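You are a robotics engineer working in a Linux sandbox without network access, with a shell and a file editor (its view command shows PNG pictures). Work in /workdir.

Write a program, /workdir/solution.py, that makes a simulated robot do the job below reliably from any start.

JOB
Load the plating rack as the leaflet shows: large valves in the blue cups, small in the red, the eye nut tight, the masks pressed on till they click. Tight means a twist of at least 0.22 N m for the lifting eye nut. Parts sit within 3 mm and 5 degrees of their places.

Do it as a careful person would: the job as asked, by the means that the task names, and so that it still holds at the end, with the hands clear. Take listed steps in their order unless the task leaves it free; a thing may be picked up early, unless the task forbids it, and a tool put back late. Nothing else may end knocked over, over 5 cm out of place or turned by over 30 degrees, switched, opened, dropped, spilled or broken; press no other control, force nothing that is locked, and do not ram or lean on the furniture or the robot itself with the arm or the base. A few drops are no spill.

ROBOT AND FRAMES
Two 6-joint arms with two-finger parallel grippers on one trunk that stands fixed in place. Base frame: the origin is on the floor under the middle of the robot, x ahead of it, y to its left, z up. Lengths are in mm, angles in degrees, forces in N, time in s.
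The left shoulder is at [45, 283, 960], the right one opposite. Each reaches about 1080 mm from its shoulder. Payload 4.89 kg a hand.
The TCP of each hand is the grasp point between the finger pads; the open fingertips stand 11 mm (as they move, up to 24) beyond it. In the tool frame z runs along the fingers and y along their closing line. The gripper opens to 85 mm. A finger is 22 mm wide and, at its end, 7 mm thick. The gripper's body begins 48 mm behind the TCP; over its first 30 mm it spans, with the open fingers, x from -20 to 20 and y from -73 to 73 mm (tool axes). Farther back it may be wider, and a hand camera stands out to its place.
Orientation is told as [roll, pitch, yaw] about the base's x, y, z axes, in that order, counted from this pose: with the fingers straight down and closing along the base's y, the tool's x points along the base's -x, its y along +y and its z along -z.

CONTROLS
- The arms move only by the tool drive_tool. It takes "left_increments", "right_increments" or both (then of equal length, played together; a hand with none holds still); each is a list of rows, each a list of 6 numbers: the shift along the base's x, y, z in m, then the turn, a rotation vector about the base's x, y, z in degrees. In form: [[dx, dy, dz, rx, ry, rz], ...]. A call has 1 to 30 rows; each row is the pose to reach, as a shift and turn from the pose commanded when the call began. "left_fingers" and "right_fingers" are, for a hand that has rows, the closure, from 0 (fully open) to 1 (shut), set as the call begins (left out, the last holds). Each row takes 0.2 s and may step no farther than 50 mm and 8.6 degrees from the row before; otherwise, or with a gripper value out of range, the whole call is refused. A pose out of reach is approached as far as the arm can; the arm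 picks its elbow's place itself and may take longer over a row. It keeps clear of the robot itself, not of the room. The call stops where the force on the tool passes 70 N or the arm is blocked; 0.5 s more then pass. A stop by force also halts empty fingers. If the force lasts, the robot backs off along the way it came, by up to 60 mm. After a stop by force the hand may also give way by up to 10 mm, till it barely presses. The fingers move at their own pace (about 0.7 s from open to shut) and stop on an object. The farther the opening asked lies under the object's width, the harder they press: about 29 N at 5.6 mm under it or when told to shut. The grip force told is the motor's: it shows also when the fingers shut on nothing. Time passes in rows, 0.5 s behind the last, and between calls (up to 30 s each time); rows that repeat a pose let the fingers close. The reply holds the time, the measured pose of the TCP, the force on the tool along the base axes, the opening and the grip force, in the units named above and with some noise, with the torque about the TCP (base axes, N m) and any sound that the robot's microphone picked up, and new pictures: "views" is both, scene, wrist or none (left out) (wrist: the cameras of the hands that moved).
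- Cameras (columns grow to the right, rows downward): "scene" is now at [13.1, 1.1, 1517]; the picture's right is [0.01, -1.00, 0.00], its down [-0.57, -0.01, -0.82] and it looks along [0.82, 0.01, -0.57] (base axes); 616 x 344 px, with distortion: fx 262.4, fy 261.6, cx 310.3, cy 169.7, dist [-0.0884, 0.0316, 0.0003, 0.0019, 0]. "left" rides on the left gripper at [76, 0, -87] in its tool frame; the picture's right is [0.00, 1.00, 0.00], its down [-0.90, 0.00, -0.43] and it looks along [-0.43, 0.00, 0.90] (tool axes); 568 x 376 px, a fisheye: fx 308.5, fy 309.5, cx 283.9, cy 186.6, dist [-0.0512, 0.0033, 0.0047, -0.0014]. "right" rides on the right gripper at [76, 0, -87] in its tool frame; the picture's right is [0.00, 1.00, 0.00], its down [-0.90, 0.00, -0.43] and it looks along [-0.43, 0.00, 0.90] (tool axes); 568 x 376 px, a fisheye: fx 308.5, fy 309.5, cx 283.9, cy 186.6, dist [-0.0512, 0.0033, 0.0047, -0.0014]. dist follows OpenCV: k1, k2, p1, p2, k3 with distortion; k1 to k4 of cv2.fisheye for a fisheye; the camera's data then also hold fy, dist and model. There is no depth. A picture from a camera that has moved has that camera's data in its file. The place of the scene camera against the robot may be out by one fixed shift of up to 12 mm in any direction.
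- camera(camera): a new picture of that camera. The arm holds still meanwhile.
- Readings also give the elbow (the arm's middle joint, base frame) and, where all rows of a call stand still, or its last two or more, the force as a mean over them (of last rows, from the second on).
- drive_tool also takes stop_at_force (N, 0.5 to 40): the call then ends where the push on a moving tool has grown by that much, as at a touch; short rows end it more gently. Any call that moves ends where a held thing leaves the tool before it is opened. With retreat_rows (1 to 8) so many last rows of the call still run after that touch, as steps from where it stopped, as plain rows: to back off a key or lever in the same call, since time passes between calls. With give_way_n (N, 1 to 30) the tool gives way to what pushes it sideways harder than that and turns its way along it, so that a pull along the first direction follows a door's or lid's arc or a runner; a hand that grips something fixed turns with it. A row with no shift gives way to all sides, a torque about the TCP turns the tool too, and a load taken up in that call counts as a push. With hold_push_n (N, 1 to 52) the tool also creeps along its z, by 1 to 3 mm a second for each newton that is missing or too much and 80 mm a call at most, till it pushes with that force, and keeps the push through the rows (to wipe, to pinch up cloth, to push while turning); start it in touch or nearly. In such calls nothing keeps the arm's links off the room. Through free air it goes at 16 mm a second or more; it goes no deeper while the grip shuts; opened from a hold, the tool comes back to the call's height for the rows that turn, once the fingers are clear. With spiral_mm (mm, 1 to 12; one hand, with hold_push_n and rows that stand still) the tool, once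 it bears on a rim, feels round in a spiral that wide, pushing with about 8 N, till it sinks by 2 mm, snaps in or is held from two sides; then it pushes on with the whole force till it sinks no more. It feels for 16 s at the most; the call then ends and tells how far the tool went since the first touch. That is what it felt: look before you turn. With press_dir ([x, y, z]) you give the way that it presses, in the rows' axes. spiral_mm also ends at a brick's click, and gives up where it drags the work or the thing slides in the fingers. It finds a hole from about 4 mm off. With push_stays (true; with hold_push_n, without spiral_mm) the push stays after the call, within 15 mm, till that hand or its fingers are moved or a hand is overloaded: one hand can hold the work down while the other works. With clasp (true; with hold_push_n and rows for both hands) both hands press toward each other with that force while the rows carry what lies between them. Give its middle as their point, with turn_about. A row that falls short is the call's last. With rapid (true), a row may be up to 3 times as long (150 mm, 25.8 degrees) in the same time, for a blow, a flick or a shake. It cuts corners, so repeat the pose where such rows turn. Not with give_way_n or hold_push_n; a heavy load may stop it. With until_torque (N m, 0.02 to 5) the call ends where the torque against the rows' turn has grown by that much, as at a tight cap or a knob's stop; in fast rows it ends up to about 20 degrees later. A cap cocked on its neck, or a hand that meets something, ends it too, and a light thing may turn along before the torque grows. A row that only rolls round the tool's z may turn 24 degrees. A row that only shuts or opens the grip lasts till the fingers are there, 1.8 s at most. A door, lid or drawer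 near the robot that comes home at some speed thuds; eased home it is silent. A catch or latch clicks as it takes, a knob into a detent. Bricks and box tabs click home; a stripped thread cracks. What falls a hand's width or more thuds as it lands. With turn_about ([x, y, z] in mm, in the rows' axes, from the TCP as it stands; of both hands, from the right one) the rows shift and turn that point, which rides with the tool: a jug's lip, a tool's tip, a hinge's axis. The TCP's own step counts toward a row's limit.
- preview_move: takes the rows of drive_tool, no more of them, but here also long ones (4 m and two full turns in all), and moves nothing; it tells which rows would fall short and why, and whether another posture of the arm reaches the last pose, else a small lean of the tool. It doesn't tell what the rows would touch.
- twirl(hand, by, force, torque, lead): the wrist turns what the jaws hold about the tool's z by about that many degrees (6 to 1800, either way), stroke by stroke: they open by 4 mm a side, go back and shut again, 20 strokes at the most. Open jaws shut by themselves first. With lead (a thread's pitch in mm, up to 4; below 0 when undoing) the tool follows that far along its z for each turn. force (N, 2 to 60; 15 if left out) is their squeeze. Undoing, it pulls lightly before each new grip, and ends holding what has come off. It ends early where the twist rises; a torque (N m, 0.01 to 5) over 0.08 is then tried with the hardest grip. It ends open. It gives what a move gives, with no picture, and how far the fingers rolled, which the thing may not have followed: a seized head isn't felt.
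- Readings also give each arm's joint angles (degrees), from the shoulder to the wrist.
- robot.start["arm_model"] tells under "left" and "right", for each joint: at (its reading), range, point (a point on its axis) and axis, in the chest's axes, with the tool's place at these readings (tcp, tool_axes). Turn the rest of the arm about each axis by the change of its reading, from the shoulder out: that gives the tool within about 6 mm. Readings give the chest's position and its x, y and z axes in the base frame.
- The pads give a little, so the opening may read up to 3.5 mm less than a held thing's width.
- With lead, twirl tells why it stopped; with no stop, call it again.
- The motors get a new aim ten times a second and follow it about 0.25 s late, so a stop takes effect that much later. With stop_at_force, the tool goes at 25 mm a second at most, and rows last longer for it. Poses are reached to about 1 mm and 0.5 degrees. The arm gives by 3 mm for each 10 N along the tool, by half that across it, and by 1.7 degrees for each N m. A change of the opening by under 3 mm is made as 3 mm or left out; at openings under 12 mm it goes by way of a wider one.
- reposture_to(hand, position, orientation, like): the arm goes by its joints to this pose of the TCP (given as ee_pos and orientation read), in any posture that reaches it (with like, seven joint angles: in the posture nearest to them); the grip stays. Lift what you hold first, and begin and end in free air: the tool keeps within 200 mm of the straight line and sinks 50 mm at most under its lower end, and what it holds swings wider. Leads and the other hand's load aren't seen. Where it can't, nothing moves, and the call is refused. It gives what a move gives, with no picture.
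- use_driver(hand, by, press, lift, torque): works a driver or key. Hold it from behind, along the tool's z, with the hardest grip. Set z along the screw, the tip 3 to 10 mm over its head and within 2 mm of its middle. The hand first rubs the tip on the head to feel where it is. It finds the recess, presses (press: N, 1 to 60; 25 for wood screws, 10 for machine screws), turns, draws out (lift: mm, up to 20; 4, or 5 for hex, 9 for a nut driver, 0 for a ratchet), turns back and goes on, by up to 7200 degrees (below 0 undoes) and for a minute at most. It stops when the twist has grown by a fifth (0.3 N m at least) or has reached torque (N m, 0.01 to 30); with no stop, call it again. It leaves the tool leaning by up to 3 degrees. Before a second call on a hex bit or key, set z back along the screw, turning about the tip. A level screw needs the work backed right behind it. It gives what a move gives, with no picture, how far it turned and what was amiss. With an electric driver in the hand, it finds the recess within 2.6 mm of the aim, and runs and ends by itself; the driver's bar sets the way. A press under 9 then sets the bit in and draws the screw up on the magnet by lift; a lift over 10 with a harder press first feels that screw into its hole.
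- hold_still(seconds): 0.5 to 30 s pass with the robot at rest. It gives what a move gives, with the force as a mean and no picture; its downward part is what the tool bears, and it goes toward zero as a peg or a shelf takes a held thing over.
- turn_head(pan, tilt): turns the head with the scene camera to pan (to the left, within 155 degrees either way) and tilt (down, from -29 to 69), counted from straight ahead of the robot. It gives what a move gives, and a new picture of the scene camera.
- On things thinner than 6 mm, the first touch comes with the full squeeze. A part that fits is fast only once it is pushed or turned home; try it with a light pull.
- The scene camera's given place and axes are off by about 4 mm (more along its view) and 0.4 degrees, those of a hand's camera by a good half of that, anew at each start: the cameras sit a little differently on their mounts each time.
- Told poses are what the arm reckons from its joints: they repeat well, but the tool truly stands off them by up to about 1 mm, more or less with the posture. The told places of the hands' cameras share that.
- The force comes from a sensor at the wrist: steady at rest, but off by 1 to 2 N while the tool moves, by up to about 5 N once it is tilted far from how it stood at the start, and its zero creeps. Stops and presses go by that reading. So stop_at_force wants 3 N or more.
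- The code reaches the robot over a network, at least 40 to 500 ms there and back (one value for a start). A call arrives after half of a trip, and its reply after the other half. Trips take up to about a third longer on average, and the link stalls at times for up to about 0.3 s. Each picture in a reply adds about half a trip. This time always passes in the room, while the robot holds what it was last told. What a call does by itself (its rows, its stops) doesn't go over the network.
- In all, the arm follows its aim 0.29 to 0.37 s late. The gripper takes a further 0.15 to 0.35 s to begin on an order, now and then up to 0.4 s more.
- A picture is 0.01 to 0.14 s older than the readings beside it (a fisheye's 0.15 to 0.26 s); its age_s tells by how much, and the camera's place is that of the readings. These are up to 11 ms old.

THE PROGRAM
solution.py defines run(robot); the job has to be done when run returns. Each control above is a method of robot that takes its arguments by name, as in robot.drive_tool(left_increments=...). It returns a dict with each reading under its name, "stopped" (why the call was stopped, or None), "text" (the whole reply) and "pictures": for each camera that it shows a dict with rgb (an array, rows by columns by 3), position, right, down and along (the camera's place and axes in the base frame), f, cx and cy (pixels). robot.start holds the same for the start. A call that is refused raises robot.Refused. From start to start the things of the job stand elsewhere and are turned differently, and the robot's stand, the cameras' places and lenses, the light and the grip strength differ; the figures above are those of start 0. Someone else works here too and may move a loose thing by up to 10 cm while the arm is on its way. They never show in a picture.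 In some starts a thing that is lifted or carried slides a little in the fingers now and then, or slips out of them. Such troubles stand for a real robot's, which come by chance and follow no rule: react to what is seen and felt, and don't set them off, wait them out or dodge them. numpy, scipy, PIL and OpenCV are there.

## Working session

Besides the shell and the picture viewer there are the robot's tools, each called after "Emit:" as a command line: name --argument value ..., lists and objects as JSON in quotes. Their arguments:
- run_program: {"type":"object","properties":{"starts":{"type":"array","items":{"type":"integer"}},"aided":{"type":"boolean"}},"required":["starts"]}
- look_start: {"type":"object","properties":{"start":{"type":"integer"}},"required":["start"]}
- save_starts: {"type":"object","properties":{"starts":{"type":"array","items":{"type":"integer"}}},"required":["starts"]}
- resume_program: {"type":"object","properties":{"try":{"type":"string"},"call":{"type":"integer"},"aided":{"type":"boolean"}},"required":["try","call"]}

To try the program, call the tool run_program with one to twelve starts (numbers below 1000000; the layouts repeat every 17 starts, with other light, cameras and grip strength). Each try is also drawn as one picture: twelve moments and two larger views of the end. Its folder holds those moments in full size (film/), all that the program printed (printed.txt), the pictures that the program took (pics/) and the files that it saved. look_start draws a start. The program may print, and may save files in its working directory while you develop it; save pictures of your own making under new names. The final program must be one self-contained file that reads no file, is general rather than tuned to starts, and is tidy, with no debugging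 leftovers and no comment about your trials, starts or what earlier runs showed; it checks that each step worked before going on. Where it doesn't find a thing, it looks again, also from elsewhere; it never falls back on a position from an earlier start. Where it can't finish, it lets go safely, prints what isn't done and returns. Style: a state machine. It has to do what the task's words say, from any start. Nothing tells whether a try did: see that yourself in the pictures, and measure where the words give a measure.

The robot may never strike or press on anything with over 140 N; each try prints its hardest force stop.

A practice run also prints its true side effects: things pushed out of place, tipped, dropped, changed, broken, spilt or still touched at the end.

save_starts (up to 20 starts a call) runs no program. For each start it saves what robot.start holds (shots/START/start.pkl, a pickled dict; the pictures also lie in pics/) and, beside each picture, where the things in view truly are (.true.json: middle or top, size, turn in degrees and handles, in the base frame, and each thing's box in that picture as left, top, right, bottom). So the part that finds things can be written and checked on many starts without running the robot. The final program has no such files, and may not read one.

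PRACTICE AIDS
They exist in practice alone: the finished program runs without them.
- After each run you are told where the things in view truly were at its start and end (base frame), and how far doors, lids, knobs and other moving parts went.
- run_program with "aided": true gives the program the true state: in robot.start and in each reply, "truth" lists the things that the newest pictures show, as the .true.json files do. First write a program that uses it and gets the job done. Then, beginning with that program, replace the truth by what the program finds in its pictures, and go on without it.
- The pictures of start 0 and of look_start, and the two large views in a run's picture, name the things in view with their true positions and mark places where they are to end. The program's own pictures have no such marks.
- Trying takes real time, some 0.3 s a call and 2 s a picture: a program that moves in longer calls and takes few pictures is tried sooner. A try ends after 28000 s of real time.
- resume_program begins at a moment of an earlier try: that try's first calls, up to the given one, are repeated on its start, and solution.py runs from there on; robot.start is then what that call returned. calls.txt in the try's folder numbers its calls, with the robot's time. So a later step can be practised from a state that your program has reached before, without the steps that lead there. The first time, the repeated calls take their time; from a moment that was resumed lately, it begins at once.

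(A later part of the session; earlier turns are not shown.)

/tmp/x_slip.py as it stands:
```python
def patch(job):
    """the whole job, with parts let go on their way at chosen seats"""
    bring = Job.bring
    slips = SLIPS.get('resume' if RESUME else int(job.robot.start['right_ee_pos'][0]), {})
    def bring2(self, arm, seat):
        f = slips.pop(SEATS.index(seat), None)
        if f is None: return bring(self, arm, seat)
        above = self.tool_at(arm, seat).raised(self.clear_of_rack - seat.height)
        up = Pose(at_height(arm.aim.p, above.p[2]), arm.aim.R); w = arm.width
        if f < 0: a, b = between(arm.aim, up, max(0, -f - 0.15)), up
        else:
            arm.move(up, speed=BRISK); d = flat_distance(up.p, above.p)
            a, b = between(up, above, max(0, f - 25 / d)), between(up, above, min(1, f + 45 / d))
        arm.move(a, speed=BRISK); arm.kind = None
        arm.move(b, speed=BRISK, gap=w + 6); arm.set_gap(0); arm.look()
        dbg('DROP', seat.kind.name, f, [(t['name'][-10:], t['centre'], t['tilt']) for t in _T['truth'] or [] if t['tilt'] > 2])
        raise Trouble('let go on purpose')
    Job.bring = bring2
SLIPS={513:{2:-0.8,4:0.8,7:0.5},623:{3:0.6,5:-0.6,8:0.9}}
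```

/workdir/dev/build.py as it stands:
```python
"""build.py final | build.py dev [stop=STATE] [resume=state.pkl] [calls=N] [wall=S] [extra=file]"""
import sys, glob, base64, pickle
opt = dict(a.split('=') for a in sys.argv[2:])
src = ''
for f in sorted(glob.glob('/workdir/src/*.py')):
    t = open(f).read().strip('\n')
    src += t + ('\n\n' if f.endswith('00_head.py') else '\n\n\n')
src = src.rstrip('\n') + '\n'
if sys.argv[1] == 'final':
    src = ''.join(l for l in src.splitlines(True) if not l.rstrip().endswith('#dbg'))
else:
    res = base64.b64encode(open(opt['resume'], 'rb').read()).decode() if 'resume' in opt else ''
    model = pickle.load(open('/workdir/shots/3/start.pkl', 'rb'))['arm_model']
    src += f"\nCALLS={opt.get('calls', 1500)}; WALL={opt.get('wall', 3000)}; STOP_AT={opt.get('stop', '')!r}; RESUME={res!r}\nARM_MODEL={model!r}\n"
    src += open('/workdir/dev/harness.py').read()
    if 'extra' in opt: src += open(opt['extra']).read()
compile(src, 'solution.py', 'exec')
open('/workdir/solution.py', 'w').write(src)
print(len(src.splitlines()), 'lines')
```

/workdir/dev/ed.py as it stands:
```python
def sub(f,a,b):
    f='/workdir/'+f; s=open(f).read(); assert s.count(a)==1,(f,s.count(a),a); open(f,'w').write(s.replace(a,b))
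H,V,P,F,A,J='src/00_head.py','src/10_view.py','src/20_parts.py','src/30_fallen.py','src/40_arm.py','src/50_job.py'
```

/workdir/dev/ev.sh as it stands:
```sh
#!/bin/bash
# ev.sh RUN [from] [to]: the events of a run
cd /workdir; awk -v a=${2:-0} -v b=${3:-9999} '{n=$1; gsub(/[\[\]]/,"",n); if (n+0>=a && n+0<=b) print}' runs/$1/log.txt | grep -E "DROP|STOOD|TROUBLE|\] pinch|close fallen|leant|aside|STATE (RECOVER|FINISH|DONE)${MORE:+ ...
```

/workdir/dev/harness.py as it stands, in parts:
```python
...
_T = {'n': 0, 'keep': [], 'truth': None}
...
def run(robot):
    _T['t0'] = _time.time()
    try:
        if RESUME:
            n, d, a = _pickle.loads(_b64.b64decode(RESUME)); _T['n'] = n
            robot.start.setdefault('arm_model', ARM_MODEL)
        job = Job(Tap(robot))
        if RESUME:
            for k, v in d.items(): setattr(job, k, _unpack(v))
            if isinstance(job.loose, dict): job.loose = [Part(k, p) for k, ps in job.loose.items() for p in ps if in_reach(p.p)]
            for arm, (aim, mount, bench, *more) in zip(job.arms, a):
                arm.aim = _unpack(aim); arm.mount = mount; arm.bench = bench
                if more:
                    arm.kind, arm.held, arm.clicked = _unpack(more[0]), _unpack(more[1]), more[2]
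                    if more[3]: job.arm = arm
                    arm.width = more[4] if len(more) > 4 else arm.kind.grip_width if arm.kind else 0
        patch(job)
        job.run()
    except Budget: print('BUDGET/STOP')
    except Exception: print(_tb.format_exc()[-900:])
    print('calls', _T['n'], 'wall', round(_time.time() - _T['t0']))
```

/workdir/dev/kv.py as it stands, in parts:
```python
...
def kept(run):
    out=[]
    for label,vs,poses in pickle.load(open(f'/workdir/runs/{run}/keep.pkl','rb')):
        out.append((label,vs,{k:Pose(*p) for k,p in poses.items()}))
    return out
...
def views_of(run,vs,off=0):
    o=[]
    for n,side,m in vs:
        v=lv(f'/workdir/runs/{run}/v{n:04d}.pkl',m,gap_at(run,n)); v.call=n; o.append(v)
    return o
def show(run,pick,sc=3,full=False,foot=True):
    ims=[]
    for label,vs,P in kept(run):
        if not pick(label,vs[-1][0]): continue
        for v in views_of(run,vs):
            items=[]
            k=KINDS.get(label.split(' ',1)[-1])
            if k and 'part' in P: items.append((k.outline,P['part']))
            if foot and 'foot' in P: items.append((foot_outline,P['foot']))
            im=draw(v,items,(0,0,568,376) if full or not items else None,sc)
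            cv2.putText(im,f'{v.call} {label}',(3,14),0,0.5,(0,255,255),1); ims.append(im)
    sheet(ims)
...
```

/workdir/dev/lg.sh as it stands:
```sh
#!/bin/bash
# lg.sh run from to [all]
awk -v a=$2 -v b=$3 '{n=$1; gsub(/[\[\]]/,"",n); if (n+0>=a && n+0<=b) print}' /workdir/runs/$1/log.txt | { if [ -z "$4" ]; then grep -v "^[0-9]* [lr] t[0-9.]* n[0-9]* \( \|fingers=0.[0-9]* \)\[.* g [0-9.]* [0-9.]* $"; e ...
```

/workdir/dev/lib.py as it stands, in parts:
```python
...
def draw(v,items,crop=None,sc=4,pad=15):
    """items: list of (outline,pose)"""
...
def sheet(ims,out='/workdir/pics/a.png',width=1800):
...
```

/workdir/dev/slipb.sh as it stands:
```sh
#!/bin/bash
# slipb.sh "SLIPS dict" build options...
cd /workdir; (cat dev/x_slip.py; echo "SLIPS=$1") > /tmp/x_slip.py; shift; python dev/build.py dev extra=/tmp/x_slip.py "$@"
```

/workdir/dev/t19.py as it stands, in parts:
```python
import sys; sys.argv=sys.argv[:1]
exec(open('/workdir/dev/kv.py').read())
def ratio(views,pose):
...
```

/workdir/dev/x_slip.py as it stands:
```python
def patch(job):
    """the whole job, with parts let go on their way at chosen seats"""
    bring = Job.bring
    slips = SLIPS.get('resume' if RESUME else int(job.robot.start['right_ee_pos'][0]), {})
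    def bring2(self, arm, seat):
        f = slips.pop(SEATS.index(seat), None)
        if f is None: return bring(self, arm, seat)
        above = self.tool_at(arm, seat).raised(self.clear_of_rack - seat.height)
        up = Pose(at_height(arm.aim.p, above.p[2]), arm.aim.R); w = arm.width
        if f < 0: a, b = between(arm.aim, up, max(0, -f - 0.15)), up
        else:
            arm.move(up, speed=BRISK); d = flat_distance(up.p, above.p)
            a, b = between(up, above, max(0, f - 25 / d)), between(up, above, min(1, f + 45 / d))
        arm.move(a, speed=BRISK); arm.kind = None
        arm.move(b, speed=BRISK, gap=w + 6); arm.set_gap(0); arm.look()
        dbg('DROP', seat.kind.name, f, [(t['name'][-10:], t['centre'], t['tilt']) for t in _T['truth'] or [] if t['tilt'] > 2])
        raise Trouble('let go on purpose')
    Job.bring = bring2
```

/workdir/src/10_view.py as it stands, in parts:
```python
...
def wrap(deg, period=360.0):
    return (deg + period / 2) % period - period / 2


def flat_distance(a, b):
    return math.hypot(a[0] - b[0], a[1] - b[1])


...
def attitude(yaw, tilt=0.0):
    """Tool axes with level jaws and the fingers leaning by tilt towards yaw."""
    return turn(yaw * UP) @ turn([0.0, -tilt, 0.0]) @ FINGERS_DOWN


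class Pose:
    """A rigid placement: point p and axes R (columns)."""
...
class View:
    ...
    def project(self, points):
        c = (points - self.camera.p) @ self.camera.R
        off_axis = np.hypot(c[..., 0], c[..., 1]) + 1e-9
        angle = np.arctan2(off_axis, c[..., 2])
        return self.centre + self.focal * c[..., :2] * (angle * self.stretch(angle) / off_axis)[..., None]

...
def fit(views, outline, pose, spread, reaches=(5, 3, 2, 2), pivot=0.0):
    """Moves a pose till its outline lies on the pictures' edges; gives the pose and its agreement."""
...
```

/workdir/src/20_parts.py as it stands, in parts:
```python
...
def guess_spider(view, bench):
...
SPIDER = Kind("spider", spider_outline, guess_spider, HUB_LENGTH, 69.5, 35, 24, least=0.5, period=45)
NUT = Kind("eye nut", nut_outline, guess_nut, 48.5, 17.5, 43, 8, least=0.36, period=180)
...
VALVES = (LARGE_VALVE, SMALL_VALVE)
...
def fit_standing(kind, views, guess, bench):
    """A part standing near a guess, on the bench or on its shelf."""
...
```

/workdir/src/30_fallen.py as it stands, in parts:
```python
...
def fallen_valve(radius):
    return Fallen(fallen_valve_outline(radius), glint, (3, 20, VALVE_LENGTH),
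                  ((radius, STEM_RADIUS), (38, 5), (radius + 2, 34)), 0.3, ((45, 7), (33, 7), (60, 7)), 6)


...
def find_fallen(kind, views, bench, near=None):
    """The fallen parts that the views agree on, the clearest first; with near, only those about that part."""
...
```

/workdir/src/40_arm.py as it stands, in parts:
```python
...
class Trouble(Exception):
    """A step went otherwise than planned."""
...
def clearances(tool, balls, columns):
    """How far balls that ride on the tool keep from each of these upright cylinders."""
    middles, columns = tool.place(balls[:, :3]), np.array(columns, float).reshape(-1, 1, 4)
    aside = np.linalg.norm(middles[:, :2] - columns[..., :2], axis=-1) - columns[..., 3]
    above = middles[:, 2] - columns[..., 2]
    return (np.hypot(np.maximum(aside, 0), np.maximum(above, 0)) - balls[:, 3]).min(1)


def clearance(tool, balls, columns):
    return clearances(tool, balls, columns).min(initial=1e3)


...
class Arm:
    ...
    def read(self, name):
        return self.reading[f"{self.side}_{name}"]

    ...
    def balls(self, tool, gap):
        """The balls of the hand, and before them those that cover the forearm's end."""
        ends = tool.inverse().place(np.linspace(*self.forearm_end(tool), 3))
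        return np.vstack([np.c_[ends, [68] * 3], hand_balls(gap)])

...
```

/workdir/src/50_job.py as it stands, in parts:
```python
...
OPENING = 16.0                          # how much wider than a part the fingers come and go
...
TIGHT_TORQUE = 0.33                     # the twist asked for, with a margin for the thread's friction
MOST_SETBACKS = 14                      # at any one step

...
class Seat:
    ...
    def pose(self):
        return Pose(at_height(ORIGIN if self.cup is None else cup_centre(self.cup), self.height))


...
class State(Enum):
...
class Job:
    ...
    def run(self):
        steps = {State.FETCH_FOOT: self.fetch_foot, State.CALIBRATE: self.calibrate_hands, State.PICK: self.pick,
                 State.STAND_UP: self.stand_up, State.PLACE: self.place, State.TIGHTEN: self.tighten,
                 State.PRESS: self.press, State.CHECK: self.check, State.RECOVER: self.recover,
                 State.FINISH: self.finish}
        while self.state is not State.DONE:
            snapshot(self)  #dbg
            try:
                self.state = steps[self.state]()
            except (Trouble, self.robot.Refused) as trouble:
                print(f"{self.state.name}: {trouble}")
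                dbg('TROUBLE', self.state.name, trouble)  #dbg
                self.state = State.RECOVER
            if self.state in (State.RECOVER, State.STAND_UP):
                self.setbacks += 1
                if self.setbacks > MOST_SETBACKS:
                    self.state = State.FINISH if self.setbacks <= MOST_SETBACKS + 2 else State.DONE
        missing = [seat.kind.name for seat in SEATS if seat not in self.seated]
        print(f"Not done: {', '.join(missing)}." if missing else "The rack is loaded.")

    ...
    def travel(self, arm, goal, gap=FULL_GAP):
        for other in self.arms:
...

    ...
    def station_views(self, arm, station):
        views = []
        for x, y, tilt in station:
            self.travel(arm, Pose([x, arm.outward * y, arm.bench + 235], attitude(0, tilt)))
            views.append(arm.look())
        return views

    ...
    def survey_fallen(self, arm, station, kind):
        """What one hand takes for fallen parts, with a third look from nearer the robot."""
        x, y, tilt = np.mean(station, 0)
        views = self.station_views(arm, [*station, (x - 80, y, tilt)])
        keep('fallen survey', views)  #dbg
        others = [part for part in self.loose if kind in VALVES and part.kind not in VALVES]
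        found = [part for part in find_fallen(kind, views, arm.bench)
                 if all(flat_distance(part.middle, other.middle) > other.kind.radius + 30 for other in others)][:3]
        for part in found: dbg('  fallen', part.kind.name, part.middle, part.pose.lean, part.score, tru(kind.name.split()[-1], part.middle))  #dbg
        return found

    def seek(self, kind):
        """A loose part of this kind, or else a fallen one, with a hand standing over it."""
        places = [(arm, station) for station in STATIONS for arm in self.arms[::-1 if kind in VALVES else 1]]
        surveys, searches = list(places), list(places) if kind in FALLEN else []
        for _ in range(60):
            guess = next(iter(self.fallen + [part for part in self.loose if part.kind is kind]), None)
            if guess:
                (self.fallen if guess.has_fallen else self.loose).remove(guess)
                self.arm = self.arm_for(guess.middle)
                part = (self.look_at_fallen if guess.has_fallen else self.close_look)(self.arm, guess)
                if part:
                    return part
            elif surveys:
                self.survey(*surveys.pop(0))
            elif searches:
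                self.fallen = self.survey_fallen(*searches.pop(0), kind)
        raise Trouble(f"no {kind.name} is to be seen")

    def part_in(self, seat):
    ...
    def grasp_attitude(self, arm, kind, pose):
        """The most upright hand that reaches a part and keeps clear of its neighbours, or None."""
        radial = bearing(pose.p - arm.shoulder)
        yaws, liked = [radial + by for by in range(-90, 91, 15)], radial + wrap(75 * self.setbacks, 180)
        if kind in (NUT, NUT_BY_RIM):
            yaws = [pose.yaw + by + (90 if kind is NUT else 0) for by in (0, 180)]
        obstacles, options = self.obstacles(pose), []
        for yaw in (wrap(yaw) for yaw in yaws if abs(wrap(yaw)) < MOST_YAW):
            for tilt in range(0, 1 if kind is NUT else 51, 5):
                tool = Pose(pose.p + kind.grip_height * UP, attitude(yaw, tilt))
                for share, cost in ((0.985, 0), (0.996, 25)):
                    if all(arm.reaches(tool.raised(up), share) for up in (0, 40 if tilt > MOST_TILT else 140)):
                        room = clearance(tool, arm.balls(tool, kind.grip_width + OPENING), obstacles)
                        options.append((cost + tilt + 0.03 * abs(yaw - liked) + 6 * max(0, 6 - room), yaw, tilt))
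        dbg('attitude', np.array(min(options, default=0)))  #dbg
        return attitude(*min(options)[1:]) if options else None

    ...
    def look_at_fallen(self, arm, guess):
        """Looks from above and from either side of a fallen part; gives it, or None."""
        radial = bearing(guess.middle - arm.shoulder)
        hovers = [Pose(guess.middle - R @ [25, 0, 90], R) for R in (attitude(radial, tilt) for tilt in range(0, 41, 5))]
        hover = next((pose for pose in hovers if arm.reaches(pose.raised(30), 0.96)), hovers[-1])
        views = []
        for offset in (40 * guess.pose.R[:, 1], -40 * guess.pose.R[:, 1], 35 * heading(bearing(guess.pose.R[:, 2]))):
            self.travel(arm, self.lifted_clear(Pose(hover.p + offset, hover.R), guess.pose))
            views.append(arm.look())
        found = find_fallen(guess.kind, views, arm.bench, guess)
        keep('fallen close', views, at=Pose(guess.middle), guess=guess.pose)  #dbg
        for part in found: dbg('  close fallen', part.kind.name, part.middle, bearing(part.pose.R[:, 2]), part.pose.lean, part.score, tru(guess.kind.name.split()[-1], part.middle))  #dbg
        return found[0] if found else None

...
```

View /workdir/pics/a.png

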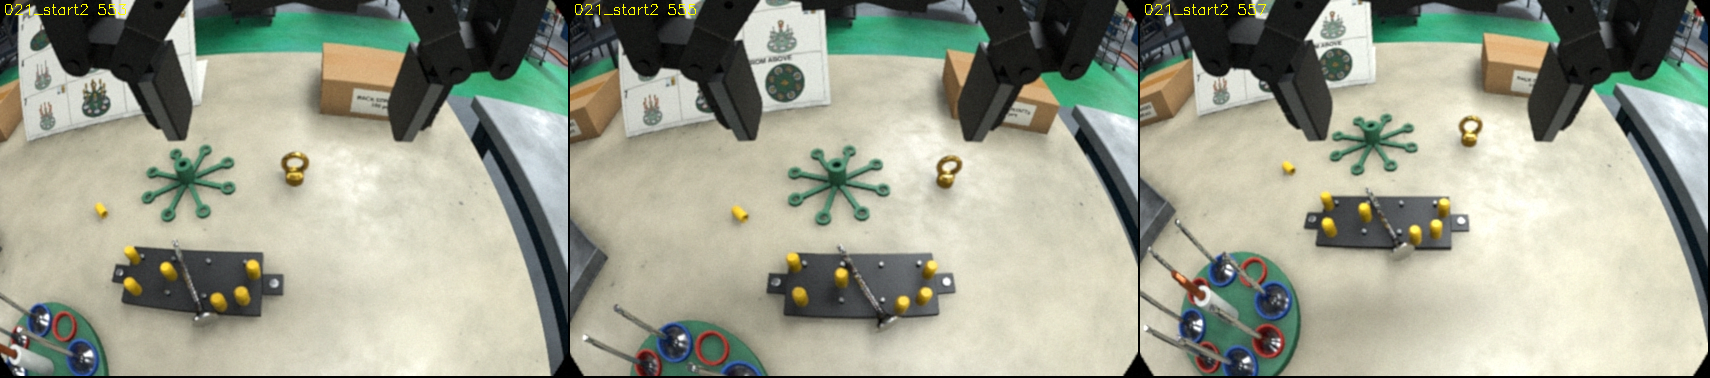

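```bash
cd /workdir && python - <<'E'
exec(open('/workdir/dev/ed.py').read())
sub(J,'''        others = [part for part in self.loose if kind in VALVES and part.kind not in VALVES]
        found = [part for part in find_fallen(kind, views, arm.bench)
                 if all(flat_distance(part.middle, other.middle) > other.kind.radius + 30 for other in others)][:3]
''','''        stemlike = [part for part in self.loose if kind in VALVES and part.kind in (SPIDER, NUT)]
        found = [part for part in find_fallen(kind, views, arm.bench)
                 if all(flat_distance(part.middle, other.middle) > other.kind.radius + 15 for other in stemlike)][:4]
''')
sub(J,'''        views = []
        for x, y, tilt in station:
            self.travel(arm, Pose([x, arm.outward * y, arm.bench + 235], attitude(0, tilt)))
''','''        """Looks from each place of a station, turned a little differently after each setback."""
        views, yaw = [], arm.outward * wrap(7 * self.setbacks, 32)
        for x, y, tilt in station:
            self.travel(arm, Pose([x, arm.outward * y, arm.bench + 235], attitude(yaw, tilt)))
''')
sub(J,'''        raise Trouble(f"no {kind.name} is to be seen")
''','''        self.setbacks += 4
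        raise Trouble(f"no {kind.name} is to be seen")
''')
sub(J,'''                if self.setbacks > MOST_SETBACKS:
                    self.state = State.FINISH if self.setbacks <= MOST_SETBACKS + 2 else State.DONE
''','''                if self.setbacks > MOST_SETBACKS:
                    self.state = State.FINISH if self.setbacks < MOST_SETBACKS + 8 else State.DONE
''')
sub('dev/build.py',"""    res = base64.b64encode(open(opt['resume'], 'rb').read()).decode() if 'resume' in opt else ''
""","""    res = {}
    for f in opt['resume'].split(',') if 'resume' in opt else []:
        n = int(f[-8:-4]); line = [l for l in open(f[:-14] + 'calls.txt') if l.split()[0] == str(n)][0]
        res[float(line.split()[1])] = base64.b64encode(open(f, 'rb').read()).decode()
""")
sub('dev/harness.py',"_b64.b64decode(RESUME))","_b64.b64decode(RESUME[min(RESUME, key=lambda t: abs(t - robot.start['clock']))]))")
sub('dev/x_slip.py',"SLIPS.get('resume' if RESUME else","SLIPS.get(_T['n'] if RESUME else")
E
ls runs/021_start12/state_05* runs/021_start2/state_04* ; sed -n '414p' runs/021_start2/calls.txt; tail -1 runs/021_start12/calls.txt; grep -n "STATE" runs/021_start2/log.txt | awk -F'[][]' '$2>410 && $2<530'
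```

```text
runs/021_start12/state_0508.pkl
runs/021_start12/state_0517.pkl
runs/021_start12/state_0519.pkl
runs/021_start2/state_0409.pkl
runs/021_start2/state_0414.pkl
runs/021_start2/state_0474.pkl
414 775.0 s camera
519 939.4 s camera
555:   [414] STATE RECOVER 8 wall 1140
620:   [474] STATE PICK 8 wall 1277
```

```bash
cd /workdir && dev/slipb.sh "{519:{9:0.35,10:0.5,12:0.5,15:0.3,17:-0.7}}" calls=1500 wall=2700 resume=runs/021_start2/state_0474.pkl,runs/021_start12/state_0519.pkl
```

```text
1868 lines
```

Emit:
resume_program --try "021_start2" --call 474 --aided true

```text
start 2: the program ran to its end; ended at 2219 s after 632 calls; force stops 0; side effects: none; picture: runs/022_start2/film.png
truly, at the start (base frame, mm): plating rack foot middle [921.0, 12.0, 798.0], turned -84.0 degrees; unplated intake valve middle [839.0, 360.0, 796.0], turned -111.0 degrees; unplated exhaust valve middle [800.0, 260.0, 796.0], turned -111.0 degrees; unplated intake valve middle [876.0, 288.0, 796.0], turned -111.0 degrees; unplated exhaust valve middle [820.0, 310.0, 796.0], turned -111.0 degrees; unplated intake valve middle [781.0, 209.0, 796.0], turned -111.0 degrees; unplated exhaust valve middle [895.0, 338.0, 796.0], turned -111.0 degrees; unplated intake valve middle [856.0, 238.0, 796.0], turned -111.0 degrees; unplated exhaust valve middle [836.0, 187.0, 796.0], turned -111.0 degrees; spacer sleeve middle [833.0, -343.0, 769.0], turned -65.0 degrees; stem spider middle [999.0, -185.0, 757.0], turned -81.0 degrees; tip mask middle [835.0, -155.0, 759.0], turned -90.0 degrees; tip mask middle [826.0, -189.0, 759.0], turned -92.0 degrees; tip mask middle [825.0, -234.0, 759.0], turned -88.0 degrees; tip mask middle [835.0, -275.0, 759.0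], turned -90.0 degrees; tip mask middle [873.0, -145.0, 759.0], turned -77.0 degrees
truly, at the end (base frame, mm): plating rack foot middle [714.0, -51.0, 798.0], turned -86.0 degrees; unplated intake valve middle [661.0, -77.0, 804.0], turned 158.0 degrees; unplated exhaust valve middle [733.0, 6.0, 804.0], turned 171.0 degrees; unplated intake valve middle [688.0, 3.0, 804.0], turned -123.0 degrees; unplated exhaust valve middle [657.0, -32.0, 804.0], turned -127.0 degrees; unplated intake valve middle [768.0, -24.0, 804.0], turned -116.0 degrees; unplated exhaust valve middle [837.0, -190.0, 753.0], turned 63.0 degrees; unplated intake valve middle [741.0, -104.0, 804.0], turned 87.0 degrees; unplated exhaust valve middle [695.0, -107.0, 804.0], turned -115.0 degrees; spacer sleeve middle [714.0, -51.0, 781.0], turned -51.0 degrees; stem spider middle [999.0, -185.0, 757.0], turned -81.0 degrees; tip mask middle [797.0, 89.0, 747.0], turned -83.0 degrees; tip mask middle [572.0, -267.0, 747.0], turned 50.0 degrees; tip mask middle [830.0, -261.0, 759.0], turned -47.0 degrees; tip mask middle [797.0, -345.0, 747.0], turned 64.0 degrees; tip mask middle [676.0, -350.0, 751.0], turned -125.0 degrees
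STAND_UP: the fingers met something over the mask
STAND_UP: the part has slipped out of the fingers
STAND_UP: the fingers met something over the mask
STAND_UP: the part has slipped out of the fingers
STAND_UP: the fingers missed the small valve
Not done: small valve, spider, eye nut, mask, mask, mask, mask, mask, mask, mask, mask.
calls 1106 wall 1913
```

```bash
cd /workdir; ls runs | tail -2
```

```text
021_start2
022_start2
```

```bash
cd /workdir; W=170 dev/ev.sh 022_start2
```

```text
 [592] close fallen small valve [854 -215 752] 27.75 93.09 0.39 TRUE [854, -215, 753] y-65 t92
 [592] pinch (131, (60, 7), 0, 28, 0, 2)
 [602] aside <[675 -280 740] y14.3 l0> <[675 -280 773] y180 l179> 100
 [622] close fallen small valve [854 -216 750] 27.51 92.16 0.44 TRUE [854, -215, 753] y-65 t92
 [622] pinch (101, (60, 7), 0, 28, 0, 1)
 [636] TROUBLE STAND_UP the fingers met something over the mask
 [636] STATE RECOVER 8 wall 510
 [694] close fallen small valve [846 -220 754] 28.06 93.57 0.45 TRUE [854, -215, 753] y-65 t92
 [694] pinch (86, (60, 7), 0, 28, 15, 0)
 [699] pinch over [-0.03 0.04 1.03] [-0.8 -0.7 1.9]
 [701] TROUBLE STAND_UP the part has slipped out of the fingers
 [701] STATE RECOVER 8 wall 674
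 [759] close fallen small valve [827 -230 755] 28.07 94.21 0.41 TRUE [854, -216, 752] y-63 t92
 [759] close fallen small valve [855 -215 752] 27.99 95.1 0.41 TRUE [854, -216, 752] y-63 t92
 [759] pinch (170, (33, 7), 0, 28, 10, 2)
 [767] TROUBLE STAND_UP the fingers met something over the mask
 [767] STATE RECOVER 8 wall 856
 [825] close fallen small valve [853 -216 754] 28.4 92.08 0.4 TRUE [854, -216, 752] y-63 t92
 [825] pinch (150, (45, 7), 0, 28, 20, 0)
 [830] pinch over [0.47 0.38 0.67] [-0.3 -0.1 1.9]
 [832] aside <[675 -350 754] y135 l95.9> <[711 -385 769] y135 l156> 160
 [834] TROUBLE STAND_UP the part has slipped out of the fingers
 [834] STATE RECOVER 8 wall 1046
 [986] close fallen small valve [838 -190 754] -26.24 92.45 0.52 TRUE [837, -190, 753] y64 t92
 [986] close fallen small valve [859 -200 754] 153 89.09 0.35 TRUE [837, -190, 753] y64 t92
 [986] pinch (96, (60, 7), -20, -46, 35, 1)
 [1002] aside <[675 -350 740] y-48.7 l0> <[674 -349 773] y-179 l154> 110
 [1022] close fallen small valve [837 -189 752] -26.39 95.49 0.52 TRUE [837, -190, 753] y64 t92
 [1022] pinch (80, (60, 7), -20, -46, 40, 0)
 [1027] pinch over [-0.34 -0.51 5.88] [-0.7 -1.8 0.4]
 [1040] close fallen small valve [838 -189 754] -26.25 91.76 0.52 TRUE [837, -190, 753] y64 t92
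 [1040] pinch (77, (45, 7), -20, -46, 35, 0)
 [1045] pinch over [0.36 0.16 0.54] [-1.4 -0.3 2.7]
 [1046] TROUBLE STAND_UP the fingers missed the small valve
 [1046] STATE RECOVER 8 wall 1735
 [1104] close fallen small valve [838 -190 753] -27.63 92.14 0.52 TRUE [837, -190, 753] y63 t92
 [1104] STATE FINISH 8 wall 1898
```

```bash
cd /workdir && for r in "622 637" "695 702" "759 768" "826 835" "1041 1047"; do W=190 dev/lg.sh 022_start2 $r all | grep -v "STATE\|close fallen\|\] pinch (" | tail -7; echo; done; python - <<'E'
import sys; sys.argv=sys.argv[:1]
exec(open('/workdir/dev/kv.py').read())
ims=[]
for l,vs,P in kept('022_start2'):
    if l=='fallen close' and vs[-1][0] in (592,622,694,759,825,1040):
        v=views_of('022_start2',vs)[0]
        px=v.project(P['at'].p); x,y=px.astype(int)
        im=draw(v,[],(max(x-140,0),max(y-100,0),min(x+140,568),min(y+100,376)),2); cv2.putText(im,f'{v.call}',(3,14),0,0.5,(0,255,255),1); ims.append(im)
sheet(ims)
E
```

```text
633 r t1232.1 n4 [828.2, -252.9, 819.8] [-0.1, 0.1, 57.2] F [0.6, -1.3, 0.6] Tz 0.02 g 85.1 0.1 
 [634] close mask <[828.1 -253.38 748.7] y0.0 l0.0> 0.89 TRUE [827.0, -253.0, 759.0] z[748.0, 771.0] y-49.0 t0
 [634] attitude [60. 57.23 0.]
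635 r t1234.8 n4 fingers=0.66 [827.7, -253.1, 801.8] [-0.1, 0.1, 57.2] F [0.0, -1.3, 0.8] Tz 0.0 g 29.6 0.0 
636 r t1236.4 n6 stop_at=7 [828.7, -253.0, 794.7] [-0.1, -0.3, 57.2] F [-0.2, -0.9, 3.4] Tz -0.02 g 29.6 0.0 TOUCH5
 [636] TROUBLE STAND_UP the fingers met something over the mask
637 r t1237.8 n1 fingers=0.53 [828.5, -253.4, 793.8] [-0.2, -0.2, 57.2] F [0.1, -1.0, 0.8] Tz -0.01 g 39.5 0.0 

698 r t1352.5 n17 stop_at=7 [855.8, -214.8, 788.8] [0.1, 14.8, 28.2] F [-0.3, -0.5, 0.7] Tz 0.0 g 17.1 0.1 
699 r t1355.2 n9 stop_at=5 [856.0, -215.0, 774.4] [0.1, 14.8, 28.2] F [-0.8, -0.7, 1.9] Tz 0.0 g 17.1 0.0 
 [699] pinch over [-0.03 0.04 1.03] [-0.8 -0.7 1.9]
700 r t1356.6 n1 fingers=1.0 [856.1, -214.5, 774.9] [-0.4, 14.9, 28.1] F [-0.5, 0.2, 4.0] Tz 0.03 g 6.5 35.6 
701 r t1358.0 n7 [855.9, -214.6, 791.6] [-0.4, 14.9, 28.1] F [-0.7, -0.3, 0.2] Tz 0.01 g 0.0 27.5 stopped in row 4 (right hand): the held thing left the tool; the comma
 [701] TROUBLE STAND_UP the part has slipped out of the fingers
702 r t1359.5 n1 fingers=0.88 [856.0, -214.7, 791.9] [-0.4, 15.0, 28.1] F [-0.3, -0.4, -0.1] Tz 0.01 g 9.9 0.0 

764 r t1478.6 n5 [827.5, -253.3, 820.0] [0.0, 0.2, -2.7] F [0.1, -1.6, 0.2] Tz 0.0 g 85.1 0.0 
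 [765] close mask <[827.85 -253.48 748.7] y0.0 l0.0> 0.79 TRUE [827.0, -253.0, 759.0] z[748.0, 771.0] y-49.0 t0
 [765] attitude [60. -2.77 0.]
766 r t1480.6 n4 fingers=0.66 [827.5, -253.4, 801.6] [0.1, 0.1, -2.7] F [0.2, -1.3, 0.5] Tz 0.01 g 29.3 0.0 
767 r t1482.1 n5 stop_at=7 [827.9, -253.4, 794.6] [-0.1, -0.1, -2.8] F [-0.1, -1.0, 1.7] Tz 0.01 g 29.3 0.0 TOUCH4
 [767] TROUBLE STAND_UP the fingers met something over the mask
768 r t1483.6 n1 fingers=0.54 [827.8, -253.5, 794.6] [-0.1, -0.1, -2.8] F [0.4, -1.3, 0.6] Tz 0.01 g 39.1 0.1 

831 r t1609.4 n1 fingers=1.0 [851.7, -217.4, 774.5] [-0.1, 20.0, 28.1] F [-1.3, 0.5, 3.2] Tz 0.02 g 6.5 35.7 
832 r t1611.7 n7 [852.0, -217.6, 803.8] [-0.1, 20.0, 28.1] F [-0.6, 0.0, -0.9] Tz 0.0 g 6.5 36.0 
 [832] aside <[675. -350. 754.7] y135.3 l95.9> <[711.24 -385.45 769.99] y135.0 l156.2> 160
833 r t1613.3 n4 [851.9, -217.6, 824.1] [-0.1, 20.0, 28.1] F [-0.8, -0.3, -0.8] Tz 0.01 g 6.5 35.8 
834 r t1614.8 n5 [847.9, -218.6, 900.3] [-0.1, 19.9, 28.1] F [-0.4, 0.1, -0.5] Tz 0.02 g 0.0 28.2 stopped in row 5 (right hand): the held thing left the tool; the comma
 [834] TROUBLE STAND_UP the part has slipped out of the fingers
835 r t1616.3 n1 fingers=0.88 [847.7, -218.5, 900.5] [-0.1, 20.0, 28.1] F [-0.2, -0.1, -0.5] Tz 0.01 g 9.9 0.1 

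1043 r t2088.3 n16 stop_at=7 [836.6, -191.6, 862.8] [0.2, 35.0, -46.2] F [-0.7, -0.7, 0.3] Tz -0.08 g 16.7 0.0 
1044 r t2092.6 n17 stop_at=7 [837.1, -191.5, 789.8] [0.2, 35.0, -46.2] F [-0.3, -0.7, 0.2] Tz -0.05 g 16.7 0.1 
1045 r t2095.6 n10 stop_at=5 [837.1, -191.7, 774.2] [0.1, 35.1, -46.3] F [-1.4, -0.3, 2.7] Tz -0.06 g 16.7 0.3 
 [1045] pinch over [0.36 0.16 0.54] [-1.4 -0.3 2.7]
1046 r t2097.2 n1 fingers=1.0 [836.7, -192.2, 774.3] [0.1, 35.1, -46.2] F [-2.9, -1.9, 3.8] Tz 0.0 g 10.6 36.7 
 [1046] TROUBLE STAND_UP the fingers missed the small valve
1047 r t2099.1 n1 fingers=0.76 [836.7, -192.3, 774.2] [0.2, 35.1, -46.2] F [-0.3, -0.5, 0.2] Tz -0.04 g 20.9 0.1 
```

View /workdir/pics/a.png

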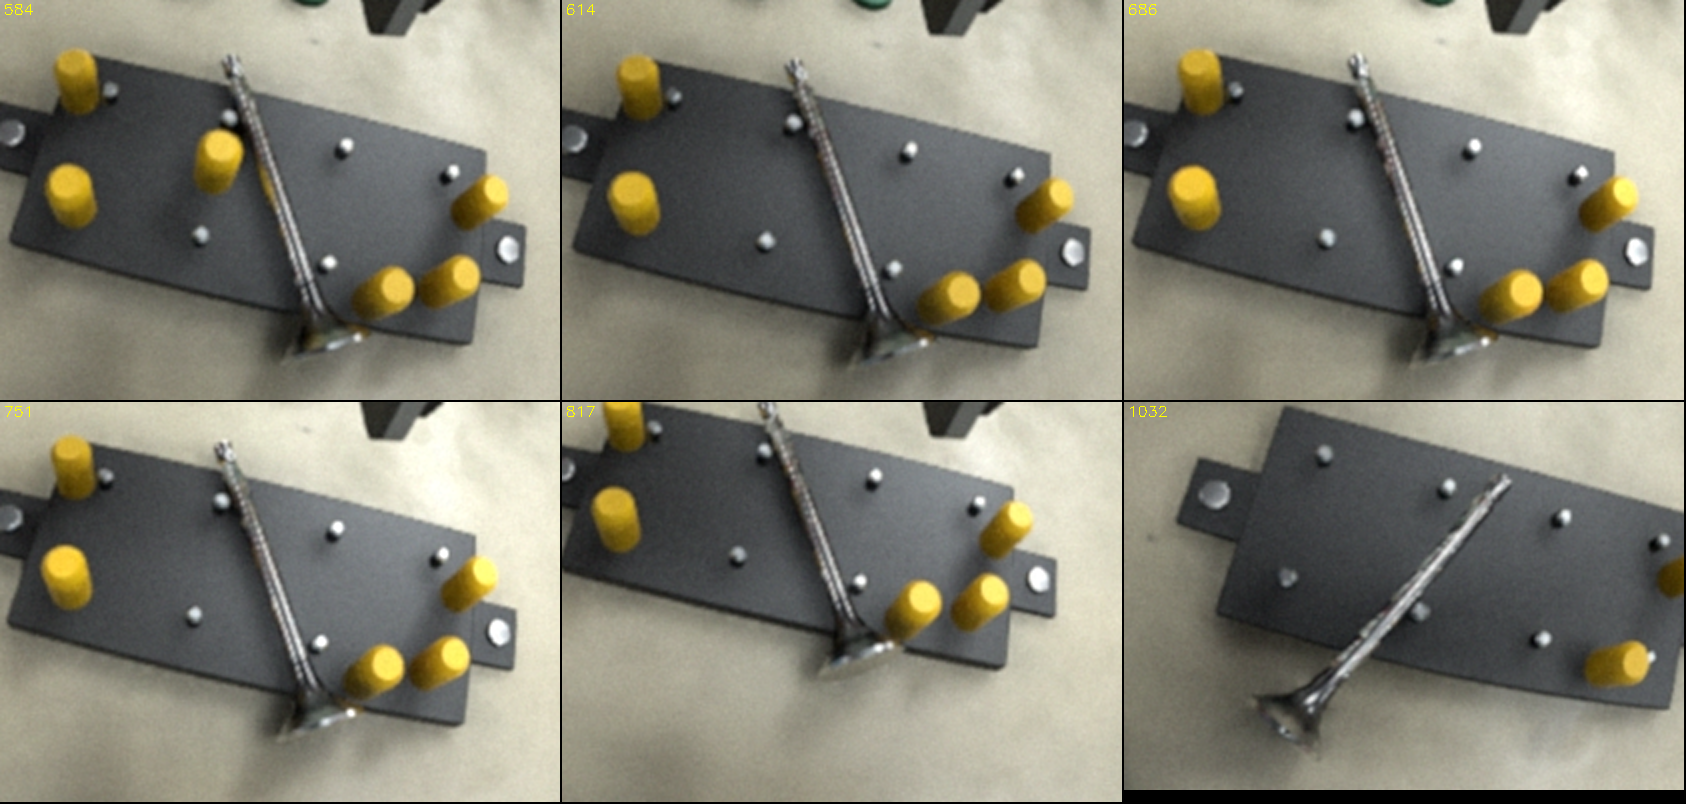

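```bash
cd /workdir && python - <<'E'
exec(open('/workdir/dev/ed.py').read())
sub(J,'''                        room = clearance(tool, arm.balls(tool, kind.grip_width + OPENING), obstacles)
                        options.append((cost + tilt + 0.03 * abs(yaw - liked) + 6 * max(0, 6 - room), yaw, tilt))
''','''                        room = clearances(tool, arm.balls(tool, kind.grip_width + OPENING), obstacles)
                        tight = np.clip(6 - room, 0, None).sum()
                        options.append((cost + tilt + 0.03 * abs(yaw - liked) + 6 * tight, yaw, tilt))
''')
sub(J,"MOST_SETBACKS = 14 ","MOST_SETBACKS = 24 ")
sub(J,"self.setbacks += 4\n","self.setbacks += MOST_SETBACKS // 3\n")
sub(J,"self.setbacks < MOST_SETBACKS + 8 else","self.setbacks < 1.5 * MOST_SETBACKS else")
sub(F,"((45, 7), (33, 7), (60, 7)), 6)","((40, 7), (30, 7), (55, 7)), 6)")
E
cat > dev/t20.py <<'E'
import sys; sys.argv=sys.argv[:1]
exec(open('/workdir/dev/kv.py').read())
for run,ns in (('018_start14',(147,151,156,164)),('018_start9',(147,151)),('020_start9',(66,114))):
  for l,vs,P in kept(run):
    if vs[0][0] in ns:
        views=views_of(run,vs); T=[(t['centre'],t['tilt'],t['yaw']) for v in views for t in v.truth or [] if 'spider' in t['name']][:1]
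        print(run,vs[0][0],T)
        for g in [g for v in views for g in guess_spider(v,740)][:3]:
            a=fit_standing(SPIDER,views,g,740); p,s=fit(views,spider_outline,g,[9,9,5,5,5,20],(9,7,4,3,2))
            if max(s,a.score)>0.3: print('   ',a.pose.p.round(0),round(a.score,2),'|',p.p.round(0),round(p.lean,1),round(s,2))
E
python dev/t20.py
```

```text
018_start14 147 [([947.0, -162.0, 761.0], 4, -84.0)]
    [ 950. -159.  740.] 0.47 | [ 946. -162.  745.] 4.2 0.82
    [715.   3. 739.] 0.0 | [715.   2. 743.] 5.5 0.32
    [ 950. -159.  740.] 0.47 | [ 946. -162.  745.] 4.2 0.82
018_start14 151 [([947.0, -162.0, 761.0], 4, -84.0)]
    [ 951. -161.  740.] 0.43 | [ 946. -162.  745.] 4.3 0.76
    [ 950. -161.  740.] 0.43 | [ 946. -162.  745.] 4.3 0.76
018_start14 156 [([947.0, -162.0, 761.0], 4, -84.0)]
    [ 952. -161.  740.] 0.46 | [ 950. -162.  743.] 6.6 0.52
    [815. 305. 738.] 0.0 | [815. 325. 726.] 8.9 0.32
018_start14 164 [([947.0, -162.0, 761.0], 4, -84.0)]
    [ 983. -176.  741.] 0.0 | [ 983. -182.  742.] 1.4 0.33
    [ 966. -137.  730.] 0.0 | [ 949. -158.  744.] 3.8 0.8
018_start9 147 [([959.0, -179.0, 757.0], 0, -88.0)]
    [ 959. -177.  740.] 0.84 | [ 959. -177.  741.] 0.1 0.84
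    [ 959. -177.  740.] 0.84 | [ 959. -177.  741.] 0.1 0.84
018_start9 151 [([959.0, -179.0, 757.0], 0, -88.0)]
    [ 960. -177.  740.] 0.75 | [ 960. -177.  740.] 0.2 0.75
    [861. 365. 740.] 0.0 | [854. 339. 752.] 3.6 0.37
    [871. 272. 739.] 0.0 | [861. 266. 744.] 9.5 0.4
020_start9 66 [([982.0, -193.0, 757.0], 0, -83.0)]
    [ 982. -191.  740.] 0.82 | [ 981. -191.  741.] 0.2 0.82
020_start9 114 [([982.0, -193.0, 757.0], 0, -83.0)]
    [ 982. -191.  740.] 0.82 | [ 981. -191.  740.] 0.2 0.82
```

```bash
cd /workdir; wc -l src/*; ls dev
```

```text
   10 src/00_head.py
  311 src/10_view.py
  349 src/20_parts.py
  179 src/30_fallen.py
  202 src/40_arm.py
  701 src/50_job.py
 1752 total
base.py
build.py
cal1.py
cal2.py
cal3.py
cal4.py
calib.py
crops.py
ed.py
ev.sh
geo.py
harness.py
k.py
kv.py
lg.sh
lib.py
m1.py
m12.pk
show.py
sim.py
slipb.sh
src_old1
src_old2
src_old3
src_old4
sv.py
t1.py
t10.py
t11.py
t12.py
t13.py
t14.py
t15.py
t16.py
t17.py
t18.py
t19.py
t2.py
t20.py
t3.py
t4.py
t5.py
t6.py
t7.py
t8.py
t9.py
x1.py
x_drop1.py
x_drop2.py
x_drop3.py
x_slip.py
```

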